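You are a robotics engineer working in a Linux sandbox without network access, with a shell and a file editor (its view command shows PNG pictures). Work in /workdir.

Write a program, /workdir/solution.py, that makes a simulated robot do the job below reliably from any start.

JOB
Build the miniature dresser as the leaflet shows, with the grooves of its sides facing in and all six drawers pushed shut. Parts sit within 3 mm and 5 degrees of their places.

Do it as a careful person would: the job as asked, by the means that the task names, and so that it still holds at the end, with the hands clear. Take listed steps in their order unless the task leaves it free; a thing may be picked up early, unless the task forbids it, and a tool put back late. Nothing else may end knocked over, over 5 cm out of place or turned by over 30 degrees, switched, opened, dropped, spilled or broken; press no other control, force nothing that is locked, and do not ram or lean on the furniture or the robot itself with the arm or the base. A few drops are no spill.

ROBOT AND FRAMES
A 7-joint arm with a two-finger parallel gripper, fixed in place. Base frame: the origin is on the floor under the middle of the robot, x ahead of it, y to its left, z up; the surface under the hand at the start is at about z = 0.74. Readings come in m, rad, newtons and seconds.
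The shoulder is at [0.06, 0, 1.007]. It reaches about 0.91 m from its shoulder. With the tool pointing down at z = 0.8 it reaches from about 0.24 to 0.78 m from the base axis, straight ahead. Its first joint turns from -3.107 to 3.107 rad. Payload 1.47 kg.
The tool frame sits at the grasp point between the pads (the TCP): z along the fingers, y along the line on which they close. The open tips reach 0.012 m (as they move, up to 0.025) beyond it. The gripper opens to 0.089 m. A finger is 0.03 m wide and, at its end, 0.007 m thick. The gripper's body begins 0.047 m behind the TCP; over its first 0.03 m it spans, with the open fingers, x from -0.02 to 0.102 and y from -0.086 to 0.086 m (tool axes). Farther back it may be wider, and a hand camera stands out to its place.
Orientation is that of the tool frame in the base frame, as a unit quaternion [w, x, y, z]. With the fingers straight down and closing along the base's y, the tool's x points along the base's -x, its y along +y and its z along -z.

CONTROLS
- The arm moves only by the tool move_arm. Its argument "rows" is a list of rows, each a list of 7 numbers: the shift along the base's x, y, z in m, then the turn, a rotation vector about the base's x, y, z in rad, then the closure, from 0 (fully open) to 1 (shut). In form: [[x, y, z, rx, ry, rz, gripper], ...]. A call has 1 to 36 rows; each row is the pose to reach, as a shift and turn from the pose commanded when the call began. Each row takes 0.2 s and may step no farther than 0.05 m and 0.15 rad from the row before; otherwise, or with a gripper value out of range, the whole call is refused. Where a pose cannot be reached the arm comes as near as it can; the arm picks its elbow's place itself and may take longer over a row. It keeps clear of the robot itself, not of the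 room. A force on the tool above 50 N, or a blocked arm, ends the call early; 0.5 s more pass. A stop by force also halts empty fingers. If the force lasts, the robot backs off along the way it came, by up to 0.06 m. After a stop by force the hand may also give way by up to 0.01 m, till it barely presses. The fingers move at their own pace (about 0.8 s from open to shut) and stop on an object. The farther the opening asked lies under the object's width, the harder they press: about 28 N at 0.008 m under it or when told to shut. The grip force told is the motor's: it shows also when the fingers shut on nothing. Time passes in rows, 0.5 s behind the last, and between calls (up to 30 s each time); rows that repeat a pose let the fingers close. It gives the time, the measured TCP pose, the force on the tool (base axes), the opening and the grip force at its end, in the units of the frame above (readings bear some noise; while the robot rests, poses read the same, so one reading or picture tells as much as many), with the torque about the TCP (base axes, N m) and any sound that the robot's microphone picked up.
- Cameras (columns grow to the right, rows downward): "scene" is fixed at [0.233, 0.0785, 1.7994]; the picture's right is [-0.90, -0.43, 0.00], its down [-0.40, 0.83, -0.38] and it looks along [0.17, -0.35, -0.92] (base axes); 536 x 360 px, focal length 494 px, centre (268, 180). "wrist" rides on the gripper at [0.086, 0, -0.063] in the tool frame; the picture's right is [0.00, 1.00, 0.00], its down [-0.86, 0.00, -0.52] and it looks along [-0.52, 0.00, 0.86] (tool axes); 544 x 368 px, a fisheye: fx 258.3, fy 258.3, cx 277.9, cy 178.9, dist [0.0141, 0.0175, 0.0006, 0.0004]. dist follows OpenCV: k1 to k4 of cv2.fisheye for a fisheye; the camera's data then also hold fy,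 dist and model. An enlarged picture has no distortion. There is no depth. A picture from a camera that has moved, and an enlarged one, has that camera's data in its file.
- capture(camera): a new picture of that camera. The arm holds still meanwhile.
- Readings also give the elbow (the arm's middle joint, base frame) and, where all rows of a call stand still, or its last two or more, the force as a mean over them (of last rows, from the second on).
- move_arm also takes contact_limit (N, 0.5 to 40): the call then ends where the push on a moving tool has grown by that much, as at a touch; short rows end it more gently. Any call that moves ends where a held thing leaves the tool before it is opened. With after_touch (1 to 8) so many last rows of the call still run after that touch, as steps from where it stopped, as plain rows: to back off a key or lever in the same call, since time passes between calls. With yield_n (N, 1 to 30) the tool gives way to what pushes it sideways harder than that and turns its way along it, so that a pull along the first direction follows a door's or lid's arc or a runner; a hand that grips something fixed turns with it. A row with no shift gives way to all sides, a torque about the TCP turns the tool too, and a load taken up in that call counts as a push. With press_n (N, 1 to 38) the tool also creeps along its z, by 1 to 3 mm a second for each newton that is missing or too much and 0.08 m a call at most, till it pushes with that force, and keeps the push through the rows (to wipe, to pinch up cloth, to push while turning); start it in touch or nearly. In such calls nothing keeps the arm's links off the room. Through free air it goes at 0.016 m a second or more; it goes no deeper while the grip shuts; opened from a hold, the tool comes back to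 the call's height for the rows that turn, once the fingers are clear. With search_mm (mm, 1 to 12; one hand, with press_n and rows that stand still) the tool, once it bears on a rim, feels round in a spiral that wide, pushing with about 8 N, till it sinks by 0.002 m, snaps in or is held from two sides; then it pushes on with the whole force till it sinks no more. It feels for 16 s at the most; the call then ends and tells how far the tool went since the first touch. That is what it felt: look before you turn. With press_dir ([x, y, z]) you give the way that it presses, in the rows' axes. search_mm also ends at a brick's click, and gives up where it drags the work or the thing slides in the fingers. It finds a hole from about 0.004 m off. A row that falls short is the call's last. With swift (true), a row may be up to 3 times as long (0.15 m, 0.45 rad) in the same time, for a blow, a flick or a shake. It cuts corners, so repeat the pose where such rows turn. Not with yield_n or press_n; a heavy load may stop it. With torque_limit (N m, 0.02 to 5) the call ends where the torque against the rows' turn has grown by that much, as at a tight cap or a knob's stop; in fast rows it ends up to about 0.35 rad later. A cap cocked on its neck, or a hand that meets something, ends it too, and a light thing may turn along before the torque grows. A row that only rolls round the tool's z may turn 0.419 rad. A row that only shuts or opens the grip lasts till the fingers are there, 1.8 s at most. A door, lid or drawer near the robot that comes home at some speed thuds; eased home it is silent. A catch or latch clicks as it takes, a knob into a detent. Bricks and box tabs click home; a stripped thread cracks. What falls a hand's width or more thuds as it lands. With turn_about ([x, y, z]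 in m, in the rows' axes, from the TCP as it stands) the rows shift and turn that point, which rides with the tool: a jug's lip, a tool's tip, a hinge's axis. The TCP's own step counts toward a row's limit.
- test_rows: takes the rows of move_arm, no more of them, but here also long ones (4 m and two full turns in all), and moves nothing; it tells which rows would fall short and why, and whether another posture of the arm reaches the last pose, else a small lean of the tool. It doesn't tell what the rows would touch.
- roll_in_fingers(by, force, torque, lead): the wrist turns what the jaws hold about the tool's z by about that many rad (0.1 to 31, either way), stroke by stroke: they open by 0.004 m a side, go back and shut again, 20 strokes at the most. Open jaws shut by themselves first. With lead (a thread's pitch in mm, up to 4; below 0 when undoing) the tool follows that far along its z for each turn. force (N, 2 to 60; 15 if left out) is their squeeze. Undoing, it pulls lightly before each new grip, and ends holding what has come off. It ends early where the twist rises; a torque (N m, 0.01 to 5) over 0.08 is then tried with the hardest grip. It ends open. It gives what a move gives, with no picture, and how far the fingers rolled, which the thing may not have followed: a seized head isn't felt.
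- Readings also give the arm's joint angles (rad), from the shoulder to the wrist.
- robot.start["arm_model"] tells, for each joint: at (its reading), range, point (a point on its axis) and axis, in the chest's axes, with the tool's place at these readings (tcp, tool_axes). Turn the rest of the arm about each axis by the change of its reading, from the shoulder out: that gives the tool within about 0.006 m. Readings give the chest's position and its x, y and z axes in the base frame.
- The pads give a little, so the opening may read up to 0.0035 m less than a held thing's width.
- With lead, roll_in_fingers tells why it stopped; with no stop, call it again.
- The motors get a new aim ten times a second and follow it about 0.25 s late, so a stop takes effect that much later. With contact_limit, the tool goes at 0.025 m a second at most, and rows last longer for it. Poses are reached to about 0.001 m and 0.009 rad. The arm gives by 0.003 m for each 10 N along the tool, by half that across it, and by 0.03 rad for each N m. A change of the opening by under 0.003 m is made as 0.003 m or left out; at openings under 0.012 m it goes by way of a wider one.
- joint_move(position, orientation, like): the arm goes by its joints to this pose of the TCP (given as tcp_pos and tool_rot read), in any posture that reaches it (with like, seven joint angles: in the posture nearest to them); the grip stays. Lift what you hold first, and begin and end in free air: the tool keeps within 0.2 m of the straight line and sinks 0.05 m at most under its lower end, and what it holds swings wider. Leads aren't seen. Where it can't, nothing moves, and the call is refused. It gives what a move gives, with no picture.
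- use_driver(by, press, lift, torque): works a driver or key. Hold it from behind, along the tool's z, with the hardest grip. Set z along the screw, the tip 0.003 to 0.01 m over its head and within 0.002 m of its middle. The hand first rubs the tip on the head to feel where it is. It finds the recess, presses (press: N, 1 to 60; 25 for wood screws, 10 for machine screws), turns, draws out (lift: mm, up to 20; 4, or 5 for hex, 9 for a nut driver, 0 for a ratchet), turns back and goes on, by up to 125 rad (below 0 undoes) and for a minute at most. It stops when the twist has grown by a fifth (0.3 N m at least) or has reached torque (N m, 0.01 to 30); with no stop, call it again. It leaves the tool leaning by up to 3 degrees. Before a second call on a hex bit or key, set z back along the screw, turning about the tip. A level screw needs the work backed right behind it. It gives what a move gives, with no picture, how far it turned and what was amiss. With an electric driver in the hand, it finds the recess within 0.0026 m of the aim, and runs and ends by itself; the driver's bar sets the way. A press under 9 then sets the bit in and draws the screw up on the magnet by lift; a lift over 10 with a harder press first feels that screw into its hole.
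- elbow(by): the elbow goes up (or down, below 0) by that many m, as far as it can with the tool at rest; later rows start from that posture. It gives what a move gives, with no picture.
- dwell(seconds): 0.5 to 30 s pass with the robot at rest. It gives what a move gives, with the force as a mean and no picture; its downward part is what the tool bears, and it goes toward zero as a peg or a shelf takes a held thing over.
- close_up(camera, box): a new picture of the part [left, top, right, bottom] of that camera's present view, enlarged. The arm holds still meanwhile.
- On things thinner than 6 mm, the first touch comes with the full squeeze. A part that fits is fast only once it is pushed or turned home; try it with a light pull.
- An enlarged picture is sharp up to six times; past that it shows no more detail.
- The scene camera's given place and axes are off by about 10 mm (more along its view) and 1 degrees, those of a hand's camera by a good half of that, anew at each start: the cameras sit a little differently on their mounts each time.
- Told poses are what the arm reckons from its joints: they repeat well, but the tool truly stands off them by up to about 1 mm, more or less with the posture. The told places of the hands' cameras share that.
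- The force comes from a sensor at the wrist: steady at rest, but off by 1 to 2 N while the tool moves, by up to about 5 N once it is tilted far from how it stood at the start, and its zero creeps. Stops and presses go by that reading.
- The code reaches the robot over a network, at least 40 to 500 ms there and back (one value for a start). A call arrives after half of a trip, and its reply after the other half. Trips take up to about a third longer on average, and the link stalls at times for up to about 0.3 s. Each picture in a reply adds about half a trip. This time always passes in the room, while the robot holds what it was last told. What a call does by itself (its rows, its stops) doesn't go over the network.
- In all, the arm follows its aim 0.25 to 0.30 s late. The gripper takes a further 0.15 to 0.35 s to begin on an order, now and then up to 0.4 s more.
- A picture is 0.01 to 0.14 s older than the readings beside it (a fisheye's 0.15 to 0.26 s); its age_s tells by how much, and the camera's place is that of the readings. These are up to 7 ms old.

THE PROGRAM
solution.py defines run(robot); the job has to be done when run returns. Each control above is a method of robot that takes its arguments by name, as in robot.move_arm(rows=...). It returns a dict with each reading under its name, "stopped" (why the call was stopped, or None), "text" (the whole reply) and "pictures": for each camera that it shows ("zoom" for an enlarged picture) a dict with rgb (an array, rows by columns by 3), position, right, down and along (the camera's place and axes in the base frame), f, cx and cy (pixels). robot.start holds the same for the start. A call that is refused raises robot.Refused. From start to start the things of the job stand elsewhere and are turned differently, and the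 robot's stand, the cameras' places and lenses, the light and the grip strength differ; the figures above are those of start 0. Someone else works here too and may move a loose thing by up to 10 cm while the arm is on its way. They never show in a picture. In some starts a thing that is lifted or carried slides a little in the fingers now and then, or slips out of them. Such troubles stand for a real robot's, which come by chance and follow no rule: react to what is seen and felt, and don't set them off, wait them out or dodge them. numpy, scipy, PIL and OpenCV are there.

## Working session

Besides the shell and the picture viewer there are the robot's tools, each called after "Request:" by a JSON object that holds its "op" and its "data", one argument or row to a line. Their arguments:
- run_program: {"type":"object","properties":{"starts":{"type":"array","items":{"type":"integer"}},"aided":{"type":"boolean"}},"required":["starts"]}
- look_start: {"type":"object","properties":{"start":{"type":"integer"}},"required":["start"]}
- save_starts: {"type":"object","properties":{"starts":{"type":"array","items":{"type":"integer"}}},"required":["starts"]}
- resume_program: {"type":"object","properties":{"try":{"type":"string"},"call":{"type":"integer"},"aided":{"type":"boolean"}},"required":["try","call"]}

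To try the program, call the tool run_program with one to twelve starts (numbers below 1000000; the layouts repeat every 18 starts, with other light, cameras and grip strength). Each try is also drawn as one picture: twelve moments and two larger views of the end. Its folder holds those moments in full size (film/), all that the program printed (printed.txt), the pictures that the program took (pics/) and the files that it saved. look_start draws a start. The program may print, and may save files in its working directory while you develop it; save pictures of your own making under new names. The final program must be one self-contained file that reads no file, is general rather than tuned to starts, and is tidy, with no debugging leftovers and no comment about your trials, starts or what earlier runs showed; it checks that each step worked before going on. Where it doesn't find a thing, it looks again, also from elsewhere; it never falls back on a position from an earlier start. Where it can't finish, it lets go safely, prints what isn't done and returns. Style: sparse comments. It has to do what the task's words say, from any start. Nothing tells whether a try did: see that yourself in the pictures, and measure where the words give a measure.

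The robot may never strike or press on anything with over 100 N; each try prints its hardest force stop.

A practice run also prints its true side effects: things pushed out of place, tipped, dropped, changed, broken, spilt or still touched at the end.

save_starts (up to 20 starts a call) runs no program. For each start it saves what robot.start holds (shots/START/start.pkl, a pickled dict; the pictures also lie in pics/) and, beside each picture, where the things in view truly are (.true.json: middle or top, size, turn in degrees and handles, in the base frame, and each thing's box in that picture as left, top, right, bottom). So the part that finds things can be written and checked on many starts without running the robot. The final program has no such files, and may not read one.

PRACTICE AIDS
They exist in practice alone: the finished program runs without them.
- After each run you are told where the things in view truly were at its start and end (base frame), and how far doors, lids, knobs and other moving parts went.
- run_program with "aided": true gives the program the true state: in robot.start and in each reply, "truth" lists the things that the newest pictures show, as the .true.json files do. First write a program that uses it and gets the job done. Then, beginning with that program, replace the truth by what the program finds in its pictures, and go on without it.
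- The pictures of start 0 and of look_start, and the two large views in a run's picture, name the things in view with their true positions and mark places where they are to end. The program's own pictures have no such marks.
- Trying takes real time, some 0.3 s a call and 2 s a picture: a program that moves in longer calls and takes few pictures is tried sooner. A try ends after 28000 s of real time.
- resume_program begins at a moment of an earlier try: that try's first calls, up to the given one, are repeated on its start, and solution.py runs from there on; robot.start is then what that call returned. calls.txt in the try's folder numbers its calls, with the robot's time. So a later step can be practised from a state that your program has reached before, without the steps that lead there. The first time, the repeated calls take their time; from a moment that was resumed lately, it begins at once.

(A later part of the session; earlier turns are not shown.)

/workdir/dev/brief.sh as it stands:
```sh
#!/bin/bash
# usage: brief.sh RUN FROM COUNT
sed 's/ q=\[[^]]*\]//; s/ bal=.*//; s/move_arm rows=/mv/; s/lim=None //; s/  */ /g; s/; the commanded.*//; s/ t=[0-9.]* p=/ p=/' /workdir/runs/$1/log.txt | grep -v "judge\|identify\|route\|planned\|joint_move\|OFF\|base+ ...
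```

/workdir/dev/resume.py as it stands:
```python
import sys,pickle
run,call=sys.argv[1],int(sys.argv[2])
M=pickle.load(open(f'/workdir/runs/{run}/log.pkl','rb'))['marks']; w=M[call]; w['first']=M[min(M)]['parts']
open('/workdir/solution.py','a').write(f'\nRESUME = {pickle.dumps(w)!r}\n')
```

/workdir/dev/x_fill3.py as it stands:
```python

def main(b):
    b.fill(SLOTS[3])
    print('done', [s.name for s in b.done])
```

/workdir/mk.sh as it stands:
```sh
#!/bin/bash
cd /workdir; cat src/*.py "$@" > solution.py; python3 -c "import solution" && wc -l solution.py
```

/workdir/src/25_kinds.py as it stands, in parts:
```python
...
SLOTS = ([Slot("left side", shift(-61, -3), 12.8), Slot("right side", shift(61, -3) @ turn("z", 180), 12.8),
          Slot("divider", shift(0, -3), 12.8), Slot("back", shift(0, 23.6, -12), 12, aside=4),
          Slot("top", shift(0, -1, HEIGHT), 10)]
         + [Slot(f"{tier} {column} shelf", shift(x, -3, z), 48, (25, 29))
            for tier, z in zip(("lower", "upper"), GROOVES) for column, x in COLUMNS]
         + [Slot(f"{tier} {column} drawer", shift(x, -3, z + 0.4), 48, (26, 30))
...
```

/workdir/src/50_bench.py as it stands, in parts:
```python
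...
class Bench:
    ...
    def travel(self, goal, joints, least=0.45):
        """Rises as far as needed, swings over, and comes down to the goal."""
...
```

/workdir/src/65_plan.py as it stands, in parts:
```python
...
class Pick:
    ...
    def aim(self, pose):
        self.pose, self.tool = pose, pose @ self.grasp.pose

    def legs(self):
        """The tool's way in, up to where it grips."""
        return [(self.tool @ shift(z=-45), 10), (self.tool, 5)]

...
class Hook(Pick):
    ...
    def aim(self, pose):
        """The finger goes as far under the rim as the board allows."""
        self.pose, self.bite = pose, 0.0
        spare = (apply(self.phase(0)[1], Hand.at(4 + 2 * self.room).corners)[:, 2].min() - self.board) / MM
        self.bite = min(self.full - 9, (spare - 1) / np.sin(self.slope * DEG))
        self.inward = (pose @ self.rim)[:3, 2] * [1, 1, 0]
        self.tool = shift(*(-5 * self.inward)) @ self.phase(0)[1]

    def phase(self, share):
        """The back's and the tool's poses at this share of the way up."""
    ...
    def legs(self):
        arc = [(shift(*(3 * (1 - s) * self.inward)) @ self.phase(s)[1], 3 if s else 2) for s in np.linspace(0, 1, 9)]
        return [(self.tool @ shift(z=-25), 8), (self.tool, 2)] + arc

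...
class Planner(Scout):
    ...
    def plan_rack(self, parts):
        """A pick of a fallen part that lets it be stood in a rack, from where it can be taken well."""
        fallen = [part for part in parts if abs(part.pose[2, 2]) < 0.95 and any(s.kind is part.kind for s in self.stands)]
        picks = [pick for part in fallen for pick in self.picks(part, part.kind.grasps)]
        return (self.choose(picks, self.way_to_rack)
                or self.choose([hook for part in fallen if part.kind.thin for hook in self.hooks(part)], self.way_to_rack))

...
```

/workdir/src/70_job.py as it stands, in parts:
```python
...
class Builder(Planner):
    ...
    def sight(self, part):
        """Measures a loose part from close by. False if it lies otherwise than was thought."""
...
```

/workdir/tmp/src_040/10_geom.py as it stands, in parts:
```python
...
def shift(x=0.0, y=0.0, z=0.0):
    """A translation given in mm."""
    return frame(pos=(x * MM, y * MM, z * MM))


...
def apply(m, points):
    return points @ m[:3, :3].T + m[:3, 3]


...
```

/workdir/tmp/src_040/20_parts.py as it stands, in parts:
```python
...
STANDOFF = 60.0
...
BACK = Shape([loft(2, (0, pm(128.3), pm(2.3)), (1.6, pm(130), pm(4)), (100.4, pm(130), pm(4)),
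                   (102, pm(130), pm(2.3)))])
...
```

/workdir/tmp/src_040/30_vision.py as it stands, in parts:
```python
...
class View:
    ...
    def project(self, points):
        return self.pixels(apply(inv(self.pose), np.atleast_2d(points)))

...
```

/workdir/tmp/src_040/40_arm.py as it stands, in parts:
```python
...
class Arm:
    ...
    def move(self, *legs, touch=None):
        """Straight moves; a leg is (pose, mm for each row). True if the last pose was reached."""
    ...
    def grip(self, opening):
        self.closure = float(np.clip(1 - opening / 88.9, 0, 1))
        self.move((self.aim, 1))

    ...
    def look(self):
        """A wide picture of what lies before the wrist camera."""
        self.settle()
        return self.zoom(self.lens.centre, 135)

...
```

Request:
{"op": "resume_program", "data": {
  "try": "040_start115",
  "call": 157
}}

```text
start 115: the program ran to its end; ended at 432 s after 45 calls; force stops 0; side effects: none; picture: runs/044_start115/film.png
truly, at the start (base frame, m): dresser side middle [0.415, 0.2, 0.805], turned -90.0 degrees; dresser divider middle [0.415, 0.265, 0.805], turned -90.0 degrees; dresser side middle [0.415, 0.33, 0.805], turned 90.0 degrees; dresser back middle [0.502, 0.32, 0.8], turned -90.0 degrees; dresser top middle [0.312, 0.225, 0.762], turned -90.0 degrees; gallery rail middle [0.33, 0.385, 0.763], turned -90.0 degrees; drawer shelf middle [0.31, -0.085, 0.76], turned -90.0 degrees; drawer shelf middle [0.31, -0.165, 0.76], turned -90.0 degrees; drawer shelf middle [0.31, -0.245, 0.76], turned -90.0 degrees; drawer shelf middle [0.31, -0.325, 0.76], turned -90.0 degrees; miniature drawer middle [0.492, -0.092, 0.762], turned 48.0 degrees; miniature drawer middle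 [0.52, -0.276, 0.762], turned 178.0 degrees; miniature drawer middle [0.445, -0.383, 0.759], turned 32.0 degrees; miniature drawer middle [0.294, 0.076, 0.762], turned 62.0 degrees; miniature drawer middle [0.402, -0.14, 0.762], turned -100.0 degrees; miniature drawer middle [0.386, -0.247, 0.762], turned 27.0 degrees
truly, at the end (base frame, m): dresser side middle [0.466, 0.111, 0.813], turned -90.0 degrees; dresser divider middle [0.466, 0.05, 0.813], turned -90.0 degrees; dresser side middle [0.466, -0.011, 0.813], turned 90.0 degrees; dresser back middle [0.501, 0.32, 0.8], turned -90.0 degrees; dresser top middle [0.312, 0.225, 0.762], turned -90.0 degrees; gallery rail middle [0.33, 0.385, 0.763], turned -90.0 degrees; drawer shelf middle [0.31, -0.085, 0.76], turned -90.0 degrees; drawer shelf middle [0.31, -0.165, 0.76], turned -90.0 degrees; drawer shelf middle [0.31, -0.245, 0.76], turned -90.0 degrees; drawer shelf middle [0.31, -0.325, 0.76], turned -90.0 degrees; miniature drawer middle [0.492, -0.092, 0.762], turned 48.0 degrees; miniature drawer middle [0.52, -0.276, 0.762], turned 178.0 degrees; miniature drawer middle [0.445, -0.383, 0.759], turned 32.0 degrees; miniature drawer middle [0.294, 0.076, 0.762], turned 62.0 degrees; miniature drawer middle [0.402, -0.14, 0.762], turned -100.0 degrees; miniature drawer middle [0.386, -0.247, 0.762], turned 27.0 degrees
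@43 done ['left side', 'right side', 'divider']
@43 drift [-0.52  1.63] -0.0
@45 Not done: back, top, lower left shelf, lower right shelf, upper left shelf, upper right shelf, bottom left drawer, bottom right drawer, middle left drawer, middle right drawer, upper left drawer, upper right drawer, rail.
@45 t 431.3
```

```bash
cd /workdir && dev/brief.sh 044_start115 22 44 | grep -v "held:"; ./mk.sh dev/wrap.py dev/x_fill3.py && python3 dev/resume.py 036_start96 222
```

```text
 gauge True 27.3 27.4
 [33] mv5 lim=6.0 p=[465.8 50.6 866.6] F=[ 0.4 -0.1 -0.1] w=48.0 
 gauge True 15.2 15.3
 [36] mv1 lim=6.0 p=[465.8 50.6 866.8] F=[ 0.5 -0.1 -0.2] w=48.0 
 [37] mv16 lim=5.0 p=[466.3 50.9 850.9] F=[-0.5 0.3 1.8] w=48.0 
 gauge True -0.4 -0.3
 pushed in: out -0.31 stop 0
 [40] mv1 p=[466.5 50.8 849.7] F=[ 0.4 0.4 -0.2] w=56.3 
 [41] mv8 p=[465.5 51.6 909.9] F=[ 0.2 0.7 -0.3] w=56.3 
== divider mark 41 t=425
 fit 20 @43 divider: d=[ 0.33 0.01 -0.55][-0.07 -0.19 0.07] sup=0.77
 EXAMINED divider out -0.6 True site [-0.52 1.63] -0.0
!! done ['left side', 'right side', 'divider']
!! drift [-0.52 1.63] -0.0
 [44] mv7 p=[ 470. 10.3 1041.6] F=[ 1.3 -0.2 -0.7] w=56.3 
!! Not done: back, top, lower left shelf, lower right shelf, upper left shelf, upper right shelf, bottom left drawer, bottom right drawer, middle left drawer, middle righ
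!! t 431.3
2193 solution.py
```

Request:
{"op": "resume_program", "data": {
  "try": "036_start96",
  "call": 222
}}

```text
start 96: the program ran to its end; ended at 684 s after 142 calls; force stops 0; side effects: none; picture: runs/045_start96/film.png
truly, at the start (base frame, m): dresser side middle [0.258, 0.541, 0.805], turned -45.0 degrees; dresser divider middle [0.212, 0.587, 0.805], turned -45.0 degrees; dresser side middle [0.166, 0.633, 0.805], turned 135.0 degrees; dresser back middle [0.235, 0.687, 0.8], turned -45.0 degrees; dresser top middle [0.168, 0.486, 0.762], turned -45.0 degrees; gallery rail middle [0.067, 0.612, 0.763], turned -45.0 degrees; drawer shelf middle [0.385, 0.265, 0.76], turned -45.0 degrees; drawer shelf middle [0.442, 0.209, 0.76], turned -45.0 degrees; drawer shelf middle [0.499, 0.152, 0.76], turned -45.0 degrees; drawer shelf middle [0.555, 0.095, 0.76], turned -45.0 degrees; miniature drawer middle [0.285, 0.32, 0.762], turned -104.0 degrees; miniature drawer middle [0.535, 0.409, 0.762], turned -166.0 degrees; miniature drawer middle [0.728, 0.236, 0.762], turned -51.0 degrees; miniature drawer middle [0.443, 0.303, 0.762], turned 55.0 degrees; miniature drawer middle [0.556, 0.285, 0.762], turned -88.0 degrees; miniature drawer middle [0.581, 0.195, 0.762], turned 134.0 degrees
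truly, at the end (base frame, m): dresser side middle [0.356, 0.513, 0.813], turned -45.0 degrees; dresser divider middle [0.399, 0.47, 0.813], turned -45.0 degrees; dresser side middle [0.442, 0.427, 0.813], turned 135.0 degrees; dresser back middle [0.419, 0.49, 0.807], turned -45.0 degrees; dresser top middle [0.167, 0.485, 0.762], turned -45.0 degrees; gallery rail middle [0.067, 0.611, 0.763], turned -45.0 degrees; drawer shelf middle [0.385, 0.265, 0.76], turned -45.0 degrees; drawer shelf middle [0.442, 0.208, 0.76], turned -45.0 degrees; drawer shelf middle [0.499, 0.152, 0.76], turned -45.0 degrees; drawer shelf middle [0.555, 0.095, 0.76], turned -45.0 degrees; miniature drawer middle [0.285, 0.319, 0.762], turned -103.0 degrees; miniature drawer middle [0.535, 0.408, 0.762], turned -166.0 degrees; miniature drawer middle [0.728, 0.236, 0.762], turned -51.0 degrees; miniature drawer middle [0.443, 0.302, 0.762], turned 55.0 degrees; miniature drawer middle [0.556, 0.284, 0.762], turned -88.0 degrees; miniature drawer middle [0.581, 0.195, 0.762], turned 134.0 degrees
@12 back: the fingers didn't get hold of the back
@37 back: the fingers didn't get hold of the back
@88 back: the back has slid in the fingers
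@139 done ['left side', 'right side', 'divider', 'back']
@139 drift [-0.36 -0.03] 0.3
@142 Not done: top, lower left shelf, lower right shelf, upper left shelf, upper right shelf, bottom left drawer, bottom right drawer, middle left drawer, middle right drawer, upper left drawer, upper right drawer, rail.
@142 t 684.4
```

```bash
cd /workdir && dev/brief.sh 045_start96 1 40
```

```text
== back mark 2 t=401
 take back[-174. -37. -6.][88. 20. 20.] cost 2.73 room 13 g [ -0. 0. 105.] [ 0. 0. -1.] [ 1.27 0.25 -0.01 2.62 0.04 -0.43 -1.59]
 [3] mv10 p=[221.7 481.2 888.7] F=[ 0.7 -1.2 -0.2] w=88.8 
 [4] mv2 p=[221.7 479.8 828.6] F=[ 0.7 -1.8 -0.4] w=88.8 
 [5] mv1 p=[221.6 479.9 828.6] F=[ 0.7 -1.6 -0.5] w=30.4 
 fit 1 @7 back: d=[ 0.62 0.22 -0.36][0.59 0.27 0.04] sup=0.79
 [8] mv36 lim=6.0 p=[241.2 534.4 816.4] F=[ 0.5 -1.3 -0.3] w=30.4 
 [9] mv29 lim=6.0 p=[261.5 588.2 849. ] F=[ 0.1 -1. 0.3] w=30.4 
 [10] mv1 p=[261.2 588.4 849.1] F=[ 0.5 -0.9 -0.1] w=0.0 
 [11] mv1 p=[261.2 588.4 849.1] F=[ 0.3 -0.9 0.1] w=30.1 
 [12] mv15 p=[221.1 480.6 829.3] F=[ 1.3 -1.2 -0.4] w=30.1 
!! back: the fingers didn't get hold of the back
 [13] mv13 p=[232.6 524.2 968.7] F=[ 0.3 -0.4 0.1] w=30.1 
 [15] mv1 p=[232.1 524.2 960.2] F=[ 0.3 -0.3 0.4] w=30.1 
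 [16] mv1 p=[231.7 524. 960.3] F=[ 0.3 -0.3 0.1] w=88.8 
 [19] mv5 p=[330.4 429.9 960.3] F=[ 0.2 -0.3 -0.4] w=88.8 
 [22] mv6 p=[198.9 409.8 960.2] F=[ 0.3 -0.6 -0.1] w=88.8 
 FOUND 16 drawer[143. 47. -7.][ 0. 0. -121.] drawer[145. -91. -7.][ 0. 0. 100.] drawer[398. 68. -7.][ 0. -0. -6.] rail[-335. -138. -6.][ 0. -3. -180.] shelf[ 215. -158. -
 [25] mv9 p=[ 430.7 444.9 1040.8] F=[-0.3 0. 0.4] w=88.8 
== back mark 27 t=454
 take back[-178. -27. -7.][80. 21. 19.] cost 2.57 room 13 g [-32. 0. 105.] [ 0. 0. -1.] [ 1.25 0.27 0.04 2.57 -0.02 -0.4 1.65]
 [28] mv23 p=[200.9 501.2 928.8] F=[ 1.4 -1.7 -0.6] w=88.8 
 [29] mv4 p=[200.2 502.2 831.3] F=[ 0.7 -1.6 -1. ] w=88.8 
 [30] mv1 p=[200.7 502.1 831.4] F=[ 1.1 -1.5 -0.7] w=29.6 
 fit 9 @32 back: d=[-0.11 0.4 -0.37][0.58 0.31 0.06] sup=0.83
 [33] mv36 lim=6.0 p=[219.4 557.9 817.4] F=[ 1.1 -1.5 -0.6] w=29.6 
 [34] mv32 lim=6.0 p=[238.8 607. 853.1] F=[ 0.6 -1.4 0.5] w=29.6 
 [35] mv1 p=[238.1 607.1 854.1] F=[ 0.1 -1. 0.1] w=0.0 
 [36] mv1 p=[238.1 607.1 854.1] F=[ 0.1 -0.9 0.1] w=30.1 
 [37] mv15 p=[201.3 501.6 832. ] F=[ 1.4 -1. -0.3] w=30.1 
!! back: the fingers didn't get hold of the back
 [38] mv14 p=[137.7 572.7 968.8] F=[-0.5 -0.6 0.2] w=30.1 
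 [40] mv1 p=[136.7 573. 960. ] F=[ 0. -0.7 0.6] w=30.1 
 [41] mv1 p=[136.7 572.9 960. ] F=[ 0. -0.7 0.5] w=88.8 
 [44] mv6 p=[241.6 500.7 960.4] F=[-0.3 -0.6 -0.1] w=88.8 
 [47] mv5 p=[105.2 477. 960. ] F=[-0.2 -0.6 0. ] w=88.8 
 FOUND 16 drawer[143. 47. -7.][ 0. 0. -121.] drawer[145. -91. -7.][ 0. 0. 100.] drawer[398. 68. -7.][ 0. -0. -6.] rail[-335. -138. -6.][ 0. -1. -180.] shelf[ 215. -158. -
 [50] mv9 p=[ 363.5 483.6 1040.7] F=[-0.2 -0.7 0.6] w=88.8 
== back mark 52 t=519
 take back[-183. -14. -10.][ -24. 108. -123.] cost 2.44 room 13 g [-16. 0. 105.] [ 0. 0. -1.] [ 1.4 0.31 -0.08 2.52 0.1 -0.38 1.63]
```

```bash
cd /workdir && dev/brief.sh 044_start115 5 16 | grep -v "held:"; cat > dev/x_hooksee.py <<'EOF'

def main(b):
    slot = SLOTS[3]; pick = b.pick = b.plan_rack([p for p in b.loose if p.kind is slot.kind]); arm = b.arm
    pick.part.pose = pick.pose
    b.travel(pick.tool @ shift(z=-STANDOFF), pick.joints); arm.grip(30); b.sight(pick.part); pick.aim(pick.part.pose)
    ims = []
    for k, leg in enumerate(pick.legs()):
        arm.move(leg, touch=6)
        if k in (1, 2, 3, 4, 5, 6, 7, 8):
            v = arm.look(); im = np.ascontiguousarray(v.rgb[..., ::-1])
            at = pick.phase(max(0, k - 2) / 8)[0]
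            for p in v.project(apply(at, BACK.points[::3])): cv2.circle(im, tuple(np.int32(p * 16)), 12, (0, 255, 0), -1, cv2.LINE_AA, 4)
            ims.append(cv2.resize(im, (480, 480)))
    cv2.imwrite('hook.jpg', np.vstack([np.hstack(ims[:4]), np.hstack(ims[4:])]))
EOF
./mk.sh dev/wrap.py dev/x_hooksee.py && python3 dev/resume.py 036_start96 222
```

```text
 [13] mv22 p=[428.9 95.2 975.7] F=[-0.1 0.4 -0.7] w=88.9 
 [14] mv8 p=[450.7 89.5 993.1] F=[ 0. 0.1 -0.4] w=88.9 
 FOUND 16 drawer[292. -86. -7.][ -0. 0. 117.] drawer[139. 21. -6.][ -0. -0. 138.] drawer[191. -62. -7.][ 0. -0. -10.] drawer[330. 49. -7.][ -0. -0. -92.] top[-176. -155. 
 [18] mv6 p=[ 489.3 16.2 1042.5] F=[ 0.4 -0.2 -0.7] w=88.9 
== divider mark 20 t=388
 take divider[ 0. -2. 44.][ -0. -0. 180.] cost 0.35 room 9 g [ 0. 0. 81.] [ 0. 0. -1.] [ 0.13 -0.13 0. 2.35 -0.01 0.92 -1.45]
 [21] mv8 p=[466.8 50.8 911.4] F=[0.4 0.3 0.3] w=88.9 
 [22] mv1 p=[466.5 50.6 911.2] F=[0.4 0.2 0.2] w=66.0 
 fit 7 @24 divider: d=[-0.18 -0.23 -0.27][-0.09 -0.07 0.12] sup=0.77
 [25] mv12 lim=6.0 p=[466.5 50.2 851.1] F=[0.4 0.6 0. ] w=66.0 
 [26] mv1 p=[466.3 50.2 851. ] F=[0.1 0.7 0.2] w=48.0 
 [27] mv6 p=[466.4 49.9 876.1] F=[ 0.2 -0.1 -0.4] w=48.0 
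 [30] mv1 p=[464.8 49.2 878.7] F=[ 0.1 0.4 -0.5] w=48.0 
2203 solution.py
```

Request:
{"op": "resume_program", "data": {
  "try": "036_start96",
  "call": 222
}}

```text
start 96: the program ran to its end; ended at 450 s after 35 calls; force stops 0; side effects: none; picture: runs/046_start96/film.png
truly, at the start (base frame, m): dresser side middle [0.258, 0.541, 0.805], turned -45.0 degrees; dresser divider middle [0.212, 0.587, 0.805], turned -45.0 degrees; dresser side middle [0.166, 0.633, 0.805], turned 135.0 degrees; dresser back middle [0.235, 0.687, 0.8], turned -45.0 degrees; dresser top middle [0.168, 0.486, 0.762], turned -45.0 degrees; gallery rail middle [0.067, 0.612, 0.763], turned -45.0 degrees; drawer shelf middle [0.385, 0.265, 0.76], turned -45.0 degrees; drawer shelf middle [0.442, 0.209, 0.76], turned -45.0 degrees; drawer shelf middle [0.499, 0.152, 0.76], turned -45.0 degrees; drawer shelf middle [0.555, 0.095, 0.76], turned -45.0 degrees; miniature drawer middle [0.285, 0.32, 0.762], turned -104.0 degrees; miniature drawer middle [0.535, 0.409, 0.762], turned -166.0 degrees; miniature drawer middle [0.728, 0.236, 0.762], turned -51.0 degrees; miniature drawer middle [0.443, 0.303, 0.762], turned 55.0 degrees; miniature drawer middle [0.556, 0.285, 0.762], turned -88.0 degrees; miniature drawer middle [0.581, 0.195, 0.762], turned 134.0 degrees
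truly, at the end (base frame, m): dresser side middle [0.357, 0.514, 0.813], turned -45.0 degrees; dresser divider middle [0.4, 0.471, 0.813], turned -45.0 degrees; dresser side middle [0.443, 0.428, 0.813], turned 135.0 degrees; dresser back middle [0.256, 0.58, 0.761], turned -19.0 degrees; dresser top middle [0.168, 0.486, 0.762], turned -45.0 degrees; gallery rail middle [0.067, 0.612, 0.763], turned -45.0 degrees; drawer shelf middle [0.385, 0.265, 0.76], turned -45.0 degrees; drawer shelf middle [0.442, 0.209, 0.76], turned -45.0 degrees; drawer shelf middle [0.555, 0.095, 0.76], turned -45.0 degrees; miniature drawer middle [0.285, 0.32, 0.762], turned -104.0 degrees; miniature drawer middle [0.535, 0.409, 0.762], turned -166.0 degrees; miniature drawer middle [0.728, 0.236, 0.762], turned -51.0 degrees; miniature drawer middle [0.443, 0.303, 0.762], turned 55.0 degrees; miniature drawer middle [0.556, 0.285, 0.762], turned -88.0 degrees; miniature drawer middle [0.581, 0.195, 0.762], turned 134.0 degrees; dresser plinth middle [0.402, 0.473, 0.759], turned -45.0 degrees
@34 drift [-0.16  0.92] -0.0
@35 Not done: back, top, lower left shelf, lower right shelf, upper left shelf, upper right shelf, bottom left drawer, bottom right drawer, middle left drawer, middle right drawer, upper left drawer, upper right drawer, rail.
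@35 t 449.6
```

View /workdir/runs/046_start96/hook.jpg

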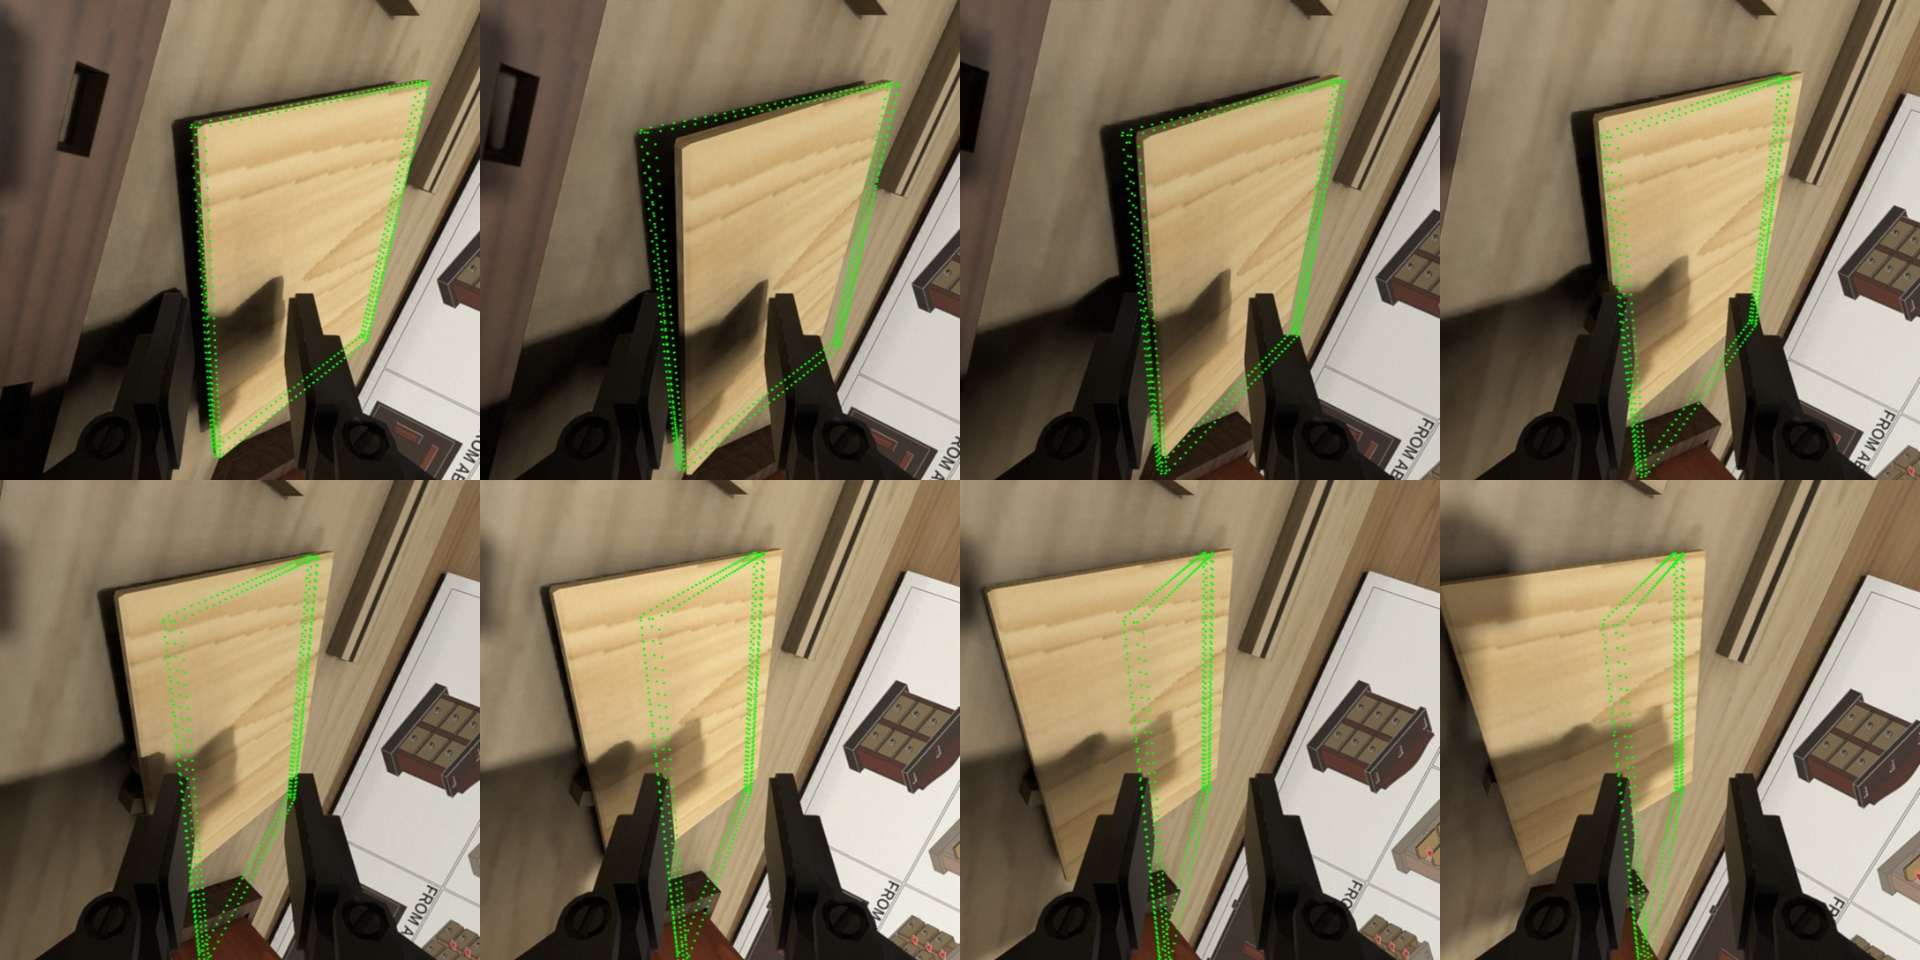

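```bash
cd /workdir; wc -l src/*.py; cat src/10_geom.py src/20_parts.py src/25_kinds.py
```

```text
   180 src/10_geom.py
    79 src/20_parts.py
   157 src/25_kinds.py
   186 src/30_vision.py
   104 src/35_search.py
   170 src/40_arm.py
   232 src/50_bench.py
   226 src/60_scout.py
   272 src/65_plan.py
   451 src/70_job.py
  2057 total
"""Builds the miniature dresser: finds each part in pictures, fits it by sight and touch, and checks it."""
import collections
import contextlib
import copy
import itertools

import cv2
import numpy as np
from scipy.optimize import least_squares
from scipy.spatial import ConvexHull, cKDTree
from scipy.spatial.transform import Rotation
from scipy.stats import theilslopes

MM = 0.001
DEG = np.pi / 180
inv = np.linalg.inv
norm = np.linalg.norm


# ---------------------------------------------------------------- frames

def frame(rot=None, pos=(0, 0, 0)):
    m = np.eye(4)
    if rot is not None:
        m[:3, :3] = rot
    m[:3, 3] = pos
    return m


def shift(x=0.0, y=0.0, z=0.0):
    """A translation given in mm."""
    return frame(pos=(x * MM, y * MM, z * MM))


def turn(axis, degrees):
    return frame(Rotation.from_euler(axis, degrees, degrees=True).as_matrix())


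def twist(d):
    return frame(cv2.Rodrigues(np.array(d[3:6], float))[0], d[:3])


def rotvec(m):
    return Rotation.from_matrix(m[:3, :3]).as_rotvec()


def apply(m, points):
    return points @ m[:3, :3].T + m[:3, 3]


def gap(a, b):
    """Distance (mm) and angle (degrees) between two poses."""
    d = inv(a) @ b
    return norm(d[:3, 3]) / MM, norm(rotvec(d)) / DEG


def level(m):
    return frame(pos=m[:3, 3]) @ turn("z", np.arctan2(m[1, 0], m[0, 0]) / DEG)


def spread(*values):
    """Three lengths in mm and three angles in degrees, as a vector in m and rad."""
    return np.array(values, float) * np.repeat([MM, DEG], 3)


# ---------------------------------------------------------------- solids

class Solid:
    """A convex solid through a row of polygons (mm)."""

    def __init__(self, rings):
        rings = np.array(rings, float) * MM
        self.points = rings.reshape(-1, 3)
        self.edges = np.array([(r[i - 1], r[i]) for r in rings for i in range(len(r))]
                              + [pair for a, b in zip(rings, rings[1:]) for pair in zip(a, b)])
        self.planes = np.unique(ConvexHull(self.points).equations.round(7), axis=0)

    def depth(self, points):
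        """Negative inside; outside it is a lower bound of the distance."""
        return (points @ self.planes[:, :3].T + self.planes[:, 3]).max(axis=-1)

    def span(self, eye, points, grow):
        """Where each ray from the eye (0) to its point (1) enters and leaves the solid."""
        room = grow - self.planes[:, :3] @ eye - self.planes[:, 3]
        rate = (points - eye) @ self.planes[:, :3].T
        t = room / np.where(np.abs(rate) < 1e-12, 1e-12, rate)
        return np.where(rate <= -1e-12, t, 0).max(axis=1), np.where(rate > -1e-12, t, 1).min(axis=1).clip(None, 1)


def pm(width, middle=0.0):
    return middle - width / 2, middle + width / 2


def loft(axis, *sections):
    """A solid through rectangles, each given by its place along the axis and its two other ranges."""
    return Solid([[np.insert(np.array([u[i], v[j]], float), axis, at) for i, j in ((0, 0), (1, 0), (1, 1), (0, 1))]
                  for at, u, v in sections])


def box(x, y, z):
    return loft(2, (z[0], x, y), (z[1], x, y))


def lathe(height, *sections):
    """A round solid along y, from pairs of place and radius."""
    angles = np.arange(18) * 20 * DEG
    return Solid([np.c_[r * np.cos(angles), y + 0 * angles, height + r * np.sin(angles)] for y, r in sections])


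class Body:
    """Convex solids less holes."""

    def __init__(self, solids, holes=()):
        self.solids, self.holes = list(solids), list(holes)
        self.corners = np.vstack([s.points for s in self.solids])
        self.low, self.high = self.corners.min(axis=0), self.corners.max(axis=0)
        self.middle = (self.low + self.high) / 2
        self.radius = norm(self.corners - self.middle, axis=1).max()

    def distance(self, points):
        """A lower bound of the points' least distance from the solids, in mm."""
        near = points[((points > self.low - 0.03) & (points < self.high + 0.03)).all(axis=1)]
        return min(30.0, *(s.depth(near).min() / MM for s in self.solids)) if len(near) else 30.0

    def contains(self, points):
        inside = np.any([s.depth(points) < 1e-7 for s in self.solids], axis=0)
        for hole in self.holes:
            inside &= hole.depth(points) > 1e-6
        return inside

    def hides(self, eye, points):
        """Which points this body hides from the eye (all in its own frame)."""
        hidden = np.zeros(len(points), bool)
        cuts = [h.span(eye, points, 0.05 * MM) for h in self.holes]
        for solid in self.solids:
            a, b = solid.span(eye, points, -0.05 * MM)
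            inside = b - a
            for c, d in cuts:
                inside = inside - (np.minimum(b, d) - np.maximum(a, c)).clip(0)
            hidden |= inside > 1e-4
        return hidden


class Shape(Body):
    """A body with short edge pieces for matching against pictures, and surface points for clearance."""

    def __init__(self, solids, holes=()):
        super().__init__(solids, holes)
        segments = np.vstack([s.edges for s in self.solids + self.holes])
        lengths = norm(segments[:, 1] - segments[:, 0], axis=1)
        counts = np.ceil(lengths / MM - 1e-6).astype(int)
        edge = np.repeat(np.arange(len(counts)), counts)
        rank = np.concatenate([np.arange(n) for n in counts])
        share = (rank + 0.5) / counts[edge]
        along = (segments[edge, 1] - segments[edge, 0]) / lengths[edge, None]
        points = segments[edge, 0] + along * (share * lengths[edge])[:, None]
        u = np.cross(along, [0.36, 0.48, 0.8])
        u /= norm(u, axis=1)[:, None]
        angles = np.arange(90) * 4 * DEG + 0.05
        around = u[:, None] * np.cos(angles)[:, None] + np.cross(along, u)[:, None] * np.sin(angles)[:, None]
        wood = self.contains(points[:, None] + 0.08 * MM * around)
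        bend = np.abs(wood.mean(axis=1) - 0.5) * 360
        keep = (bend > 15) & (bend < 170)
        keep &= np.isin(np.arange(len(keep)), np.unique(points.round(6), axis=0, return_index=True)[1])
        self.points, self.along, self.around, self.wood = points[keep], along[keep], around[keep], wood[keep]
        self.rank, self.bend, self.length = (rank - counts[edge] // 2)[keep], bend[keep], lengths[edge][keep] / MM
        self.group, self.stress = np.abs(self.along).argmax(axis=1), np.ones(3)
        grid = np.stack(np.meshgrid(*(np.linspace(a, b, 2 + int((b - a) / (6 * MM)))
                                      for a, b in zip(self.low, self.high))), axis=-1).reshape(-1, 3)
        self.skin = np.vstack([self.corners, self.points[self.rank % 4 == 0], grid[self.contains(grid)]])
        core = np.random.default_rng(0).uniform(self.low + 1.5 * MM, self.high - 1.5 * MM, (400, 3))
        self.core = core[self.contains(core)][:120]

    def stressed(self, *stress):
        """The same shape, with its edges along x, y and z counting by these factors."""
        other = copy.copy(self)
        other.stress = np.array(stress)
        return other


# ---------------------------------------------------------------- the kit and the hand (mm)
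# The dresser's frame lies in the middle of the base's top: x to the right, y to the back, z up.

WORKTOP, BOARD, TABLE, ABOVE_ALL = 740.0, -20.0, -29.0, 105.0
STANDOFF = 60.0
HEIGHT, GROOVES, GROOVE = 90.2, (29.5, 61.2), 5.1
DOWN = frame([[0, -1, 0], [-1, 0, 0], [0, 0, -1]])
CAMERA = frame([[0, -0.856, -0.517], [1, 0, 0], [0, -0.517, 0.856]], (0.086, 0, -0.063))


def panel(thick, faces):
    return Shape([box(pm(thick), pm(48), (0, HEIGHT)),
                  loft(2, (-12.8, pm(thick - 4), pm(28)), (-9.8, pm(thick), pm(32)), (0, pm(thick), pm(32))),
                  loft(2, (HEIGHT, pm(thick), pm(20)), (HEIGHT + 7, pm(thick), pm(20)),
                       (HEIGHT + 10, pm(thick - 4), pm(16)))],
                 [box(pm(3, s * (thick - 3) / 2), pm(48), pm(GROOVE, z)) for s in faces for z in GROOVES])


def rail():
    xs = np.linspace(-62, 62, 13)
    tops = 16.4 + 4.6 * np.cos(xs * np.pi / 62)
    return Shape([loft(0, (a, pm(5), (0, h)), (b, pm(5), (0, k))) for a, b, h, k in zip(xs, xs[1:], tops, tops[1:])]
                 + [loft(2, (-8, pm(11.4, x), pm(2.4)), (-6, pm(14, x), pm(5)), (0, pm(14, x), pm(5)))
                    for x in (-31, 31)])


MORTISES = ((-61, 8.5), (0, 10.5), (61, 8.5))
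BASE = Shape([box(pm(148), pm(66), (BOARD, 0))],
             [box(pm(w, x), pm(32.5, -3), (-14, 0)) for x, w in MORTISES] + [box(pm(130.6), pm(4.5, 23.6), (-12, 0))])
SIDE, DIVIDER, RAIL = panel(8, [1]), panel(10, [-1, 1]), rail()
BACK = Shape([loft(2, (0, pm(128.3), pm(2.3)), (1.6, pm(130), pm(4)), (100.4, pm(130), pm(4)),
                   (102, pm(130), pm(2.3)))])
TOP = Shape([box(pm(144), pm(58), (0, 9))],
            [box(pm(w, x), pm(20.5, -2), (0, 9)) for x, w in MORTISES]
            + [box(pm(14.5, x), pm(5.5, 19), (0, 9)) for x in (-31, 31)])
SHELF = Shape([loft(1, (-24, pm(55), pm(2.1)), (-22.2, pm(57.4), pm(4.5)), (22.2, pm(57.4), pm(4.5)),
                    (24, pm(55), pm(2.1)))])
DRAWER = Shape([loft(1, (-24, pm(51), (0, 26)), (21.75, pm(51), (0, 26)), (24, pm(48), (1.5, 24.5)))],
               [box(pm(45), (-19.1, 19.4), (3, 26))])
KNOB = [lathe(13, (-32.2, 3.6), (-29.6, 4.6), (-26.3, 2.1)), lathe(13, (-26.3, 2.1), (-24, 2.1))]
RIM = np.array([(s * x, y, 26) for s in (-1, 1) for y in range(-15, 16, 5) for x in (24, 20.5)]) * MM
DECK = box(pm(846), (-222, 99), (TABLE - 60, BOARD))


def leaflet(left, right, foot):
    """The room that the leaflet takes up as it leans back on its stand."""
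    return loft(2, (TABLE, (left, right), (foot, foot + 210)), (275, (left, right), (foot + 165, foot + 210)))


def tip(opening):
    """How far the fingertips reach beyond the TCP at this opening."""
    return np.sqrt(55 ** 2 - (opening / 2 - 9) ** 2) - 30


class Hand(Body):
    """Fingers, gripper, camera and wrist at one opening, in the tool's frame."""

    made = {}

    def __init__(self, opening):
        end, solids = tip(opening), []
        for s in (-1, 1):
            def out(a, b):
                return sorted((s * (opening / 2 + a), s * (opening / 2 + b)))
            solids += [box(pm(30), out(0, 7), (end - 20, end)), box(pm(30), out(0, 13), (end - 42, end - 20)),
                       box(pm(36), out(2, 19), (-50, end - 39)), box(pm(24), out(2, 34), (-62, end - 52))]
        self.shown = Body(solids + [box((-20, 29), pm(70), (-60, -47))])
        super().__init__(solids + [box(pm(40), pm(max(110, opening + 84)), (-77, -47)),
                                   box((20, 102), pm(44), (-90, -47)), box(pm(84), pm(120), (-150, -77)),
                                   box(pm(130), pm(130), (-320, -150))])

    @classmethod
    def at(cls, opening):
        key = round(opening)
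        if key not in cls.made:
            cls.made[key] = cls(key)
        return cls.made[key]


class Grasp:
    """A hold on a part: the tool's pose in the part's frame, and the width between the pads."""

    def __init__(self, pose, width, cost=0.0):
        self.pose, self.width, self.cost = pose, width, cost


def pinch(pads, side, lean, width, cost):
    """A grasp from the middle of the pads, the camera's side (0 is the front) and the lean towards it."""
    return Grasp(shift(*pads) @ turn("z", side) @ DOWN @ turn("y", -lean) @ shift(z=10 - tip(width)), width, cost)


def handles(shape):
    """Grasps all round a small part, for moving it to a better place."""
    size, found = (shape.high - shape.low) / MM, []
    for side, lean in itertools.product((0, 90, 180, 270), (0, 20, -20, 45, -45, 135, -135)):
        width, depth = size[:2] if side % 180 == 0 else size[1::-1]
        corner = [0, -np.sign(lean) * (depth / 2 - 9) * (abs(lean) > 20), np.sign(90 - abs(lean)) * (size[2] / 2 - 6)]
        if width < 70:
            found.append(pinch(shape.middle / MM + apply(turn("z", side), corner), side, lean, width, abs(lean) / 45))
    return found


def panel_grasps(thick):
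    """Grasps on a side or the divider: by its edges, and by its faces for when it has fallen on an edge."""
    return ([pinch((0, 0, HEIGHT - below), side, lean, 48, abs(lean) / 25) for side in (90, 270)
             for lean, below in ((0, 22), (12, 22), (-12, 22), (25, 22), (-25, 22), (45, 12), (-45, 12))]
            + [pinch((0, y, HEIGHT - 14), side, lean * np.sign(y) * np.sign(side - 90), thick, 3)
               for y in (-11, 11) for side in (0, 180) for lean in (38, 50)])


def lying_handles(thick):
    """Grasps from above on a side or the divider that lies on a face or on an edge."""
    return [pinch(apply(turn("z", side), [0, -np.sign(lean) * out, 45 + along]), side, lean, width,
                  abs(abs(lean) - 90) / 45 + abs(along) / 25)
            for side, width, out in ((0, thick, 13), (180, thick, 13), (90, 48, 0), (270, 48, 0))
            for lean in (70, 90, 110, -70, -90, -110) for along in (0, -28, 28)]


def panel_stages(grasps, lying):
    """A panel is set down on a face. One that lies on an edge is set down aslant, so that it lies over on a face."""
    return ([(turn("y", angle), grasps) for angle in (90, -90)]
            + [(turn("xy", angles), lying) for angles in itertools.product((90, -90), (28, -28))])


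class Kind:
    """A sort of part: its shape, wood and number, the turns that leave it the same, how it rests and is held."""

    def __init__(self, name, shape, wood, count=0, same="", rests=(), grasps=(), knob=None):
        self.name, self.shape, self.wood, self.count = name, shape, np.array(wood), count
        self.rests, self.grasps = rests, list(grasps)
        self.bulk = Shape(shape.solids + knob, shape.holes) if knob else shape
        self.front = Shape(knob) if knob else shape
        self.same = [np.eye(4)] + [self.turned(axis, 180) for axis in same]
        width, depth, _ = shape.high - shape.low
        self.thin = depth < 6 * MM
        self.turns = [self.turned("z", yaw) @ self.turned("x", flip) for flip in (0, 180)
                      for yaw in range(0, 360, 90 if abs(width - depth) < 5 * MM else 180)]
        self.twins = [self]

    def turned(self, axis, degrees):
        centre = frame(pos=self.shape.middle)
        return centre @ turn(axis, degrees) @ inv(centre)


# Hues as log(R/G) and log(G/B) less the board's, each with its spread.
RED, DARK, PALE = ((0.42, 0.12), (0.12, 0.16)), ((0.08, -0.08), (0.07, 0.05)), ((0.07, 0.14), (0.1, 0.11))
UPRIGHT, BACK_DOWN, SIDE_DOWN = np.eye(4), turn("x", -90), turn("y", 90)
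TUMBLED = [BACK_DOWN, SIDE_DOWN, turn("y", -90), turn("x", 180), turn("xy", (90, 20)), turn("xy", (90, -20))]
PROPPED = [turn(axis, angle) for axis in "xy" for angle in (27, -27)]
ON_TOP = HEIGHT + 9 - BOARD
PANEL_RESTS = [(UPRIGHT, 0), (SIDE_DOWN, 0), (BACK_DOWN, 0)]

KINDS = {k.name: k for k in (
    Kind("base", BASE, DARK),
    Kind("side", SIDE, RED, 2, "", PANEL_RESTS, panel_grasps(8)),
    Kind("divider", DIVIDER, RED, 1, "z", PANEL_RESTS, panel_grasps(10)),
    Kind("back", BACK, PALE, 1, "xyz", [(turn("x", 3), 0), (BACK_DOWN, 0)],
         [pinch((x, 0, z), side, lean, 4, abs(lean) / 25 + (x * (180 - side) < 0) / 2 + (z - 78) / 9)
          for x in (-31, 31) for z in (78, 87) for side in (90, 270) for lean in (0, 12, -12, 22, -22)]),
    Kind("top", TOP, DARK, 1, "y", [(UPRIGHT, 9), (UPRIGHT, 0)],
         [pinch((x, 0, z), side, lean, 58, abs(lean) / 15 + abs(x) / 10)
          for x in (0, -48, 48) for side in (90, 270) for lean, z in ((0, 8), (0, 11), (10, 10), (-10, 10))]),
    Kind("shelf", SHELF, PALE, 4, "xyz", [(UPRIGHT, 9), (UPRIGHT, 0)],
         [pinch((0, -25, 5.3), 0, lean, 57.4, abs(lean - 10) / 10) for lean in (10, 6, 14, 0)]),
    Kind("drawer", DRAWER, PALE, 6, "", [(UPRIGHT, 0), (UPRIGHT, -9)] + [(rot, 0) for rot in TUMBLED + PROPPED],
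         [pinch((0, -21, z), 0, lean, 51, abs(lean - 15) / 15)
          for lean, z in ((15, 18), (8, 17), (25, 19.5), (35, 20.5))], KNOB),
    Kind("rail", RAIL, RED, 1, "z", [(UPRIGHT, 0), (BACK_DOWN, 0), (UPRIGHT, ON_TOP), (BACK_DOWN, ON_TOP)],
         [pinch((0, 0, 15), side, lean, 5, abs(lean) / 20) for side in (90, 270) for lean in (0, 12, -12)]))}
RACKED = ("side", "divider", "back")
KINDS["side"].twins = KINDS["divider"].twins = [KINDS["side"], KINDS["divider"]]

# For moving a part to a better place: the grasps, and the ways to set it down, each with the grasps that lead on.
HANDLES = {name: handles(KINDS[name].shape) for name in ("top", "shelf", "drawer")}
HANDLES["drawer"] += [pinch(pads, side + about, lean, wall, 1 + abs(lean) / 45)
                      for pads, side, wall in (((-24, 0, 25), 0, 3), ((24, 0, 25), 0, 3), ((0, 21.7, 25), 90, 4.6))
                      for about in (0, 180) for lean in (0, 18, -18, 50, -50)]
STAGES = {name: [(UPRIGHT, KINDS[name].grasps)] for name in HANDLES}
STAGES["drawer"] += [(rot, [g for g in HANDLES["drawer"] if g.pose[2, 2] < -0.6]) for rot in TUMBLED[:3]]
HANDLES |= {"side": lying_handles(8), "divider": lying_handles(10)}
STAGES |= {name: panel_stages(KINDS[name].grasps, HANDLES[name]) for name in ("side", "divider")}

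# A fallen rail is taken by its edges (FLAT), laid on the top (LEDGE), tilted (SCOOPED) and taken again (SLANTED).
FLAT = [Grasp(inv(BACK_DOWN) @ pinch((0, 10.5, 9.4), side, 0, 21, 0).pose, 21) for side in (90, 270)]
LEDGE = shift(0, -19.5, HEIGHT + 11.5) @ turn("z", 180) @ BACK_DOWN
SCOOPED = shift(0, -31.5, HEIGHT + 11) @ turn("x", 73) @ shift(0, 8.5, -11.5)
SLANTED = [pinch((0, 0, 28.8), side, lean, 5, 0) for side in (90, 270) for lean in (40, -40)]

# Where a finger may go under a fallen back: a frame on its rim, with z inward, and the way across (mm).
RIMS = ([(shift(x, 0, 102) @ turn("y", 180), 102) for x in range(-48, 49, 16)]
        + [(shift(65, 0, z) @ turn("y", -90), 130) for z in range(15, 88, 12)])
SKEWS = (0, 25, -25, 45, -45)

# Offsets for one try after another: along the camera's line of sight, where doubt is greatest, and across it.
NUDGES = ((0, 0), (0, 0), (1.2, 0), (-1.2, 0), (0, 0.8), (0, -0.8), (2.4, 0), (-2.4, 0))


class Slot:
    """Where a part belongs. It engages `stroke` mm before its seat and is let go at one of the `stops`."""

    def __init__(self, name, seat, stroke, stops=(0,), aside=0.0):
        self.name, self.kind, self.seat = name, KINDS[name.split()[-1]], seat
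        self.stroke, self.stops, self.slides = stroke, stops, stops[0] > 0
        self.out = np.array([0, -1, 0] if self.slides else [0, 0, 1])
        self.approach = shift(y=aside) @ self.at(stroke + 15)
        self.nudges = [shift(b, 0, a) if self.slides else shift(a, b) for a, b in NUDGES]

    def at(self, out):
        return shift(*(self.out * out)) @ self.seat


COLUMNS = (("left", -31), ("right", 31))
FLOORS = (0.0, *(z + 2.0 for z in GROOVES))
SLOTS = ([Slot("left side", shift(-61, -3), 12.8), Slot("right side", shift(61, -3) @ turn("z", 180), 12.8),
          Slot("divider", shift(0, -3), 12.8), Slot("back", shift(0, 23.6, -12), 12, aside=4),
          Slot("top", shift(0, -1, HEIGHT), 10)]
         + [Slot(f"{tier} {column} shelf", shift(x, -3, z), 48, (25, 29))
            for tier, z in zip(("lower", "upper"), GROOVES) for column, x in COLUMNS]
         + [Slot(f"{tier} {column} drawer", shift(x, -3, z + 0.4), 48, (26, 30))
            for tier, z in zip(("bottom", "middle", "upper"), FLOORS) for column, x in COLUMNS]
         + [Slot("rail", shift(0, 18, HEIGHT + 9), 8)])


class Part:
    def __init__(self, kind, pose):
        self.kind, self.pose, self.slot, self.moves = kind, pose, None, 0

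    @property
    def centre(self):
        return apply(self.pose, self.kind.shape.middle)

    @property
    def corners(self):
        return apply(self.pose, self.kind.bulk.corners)
```

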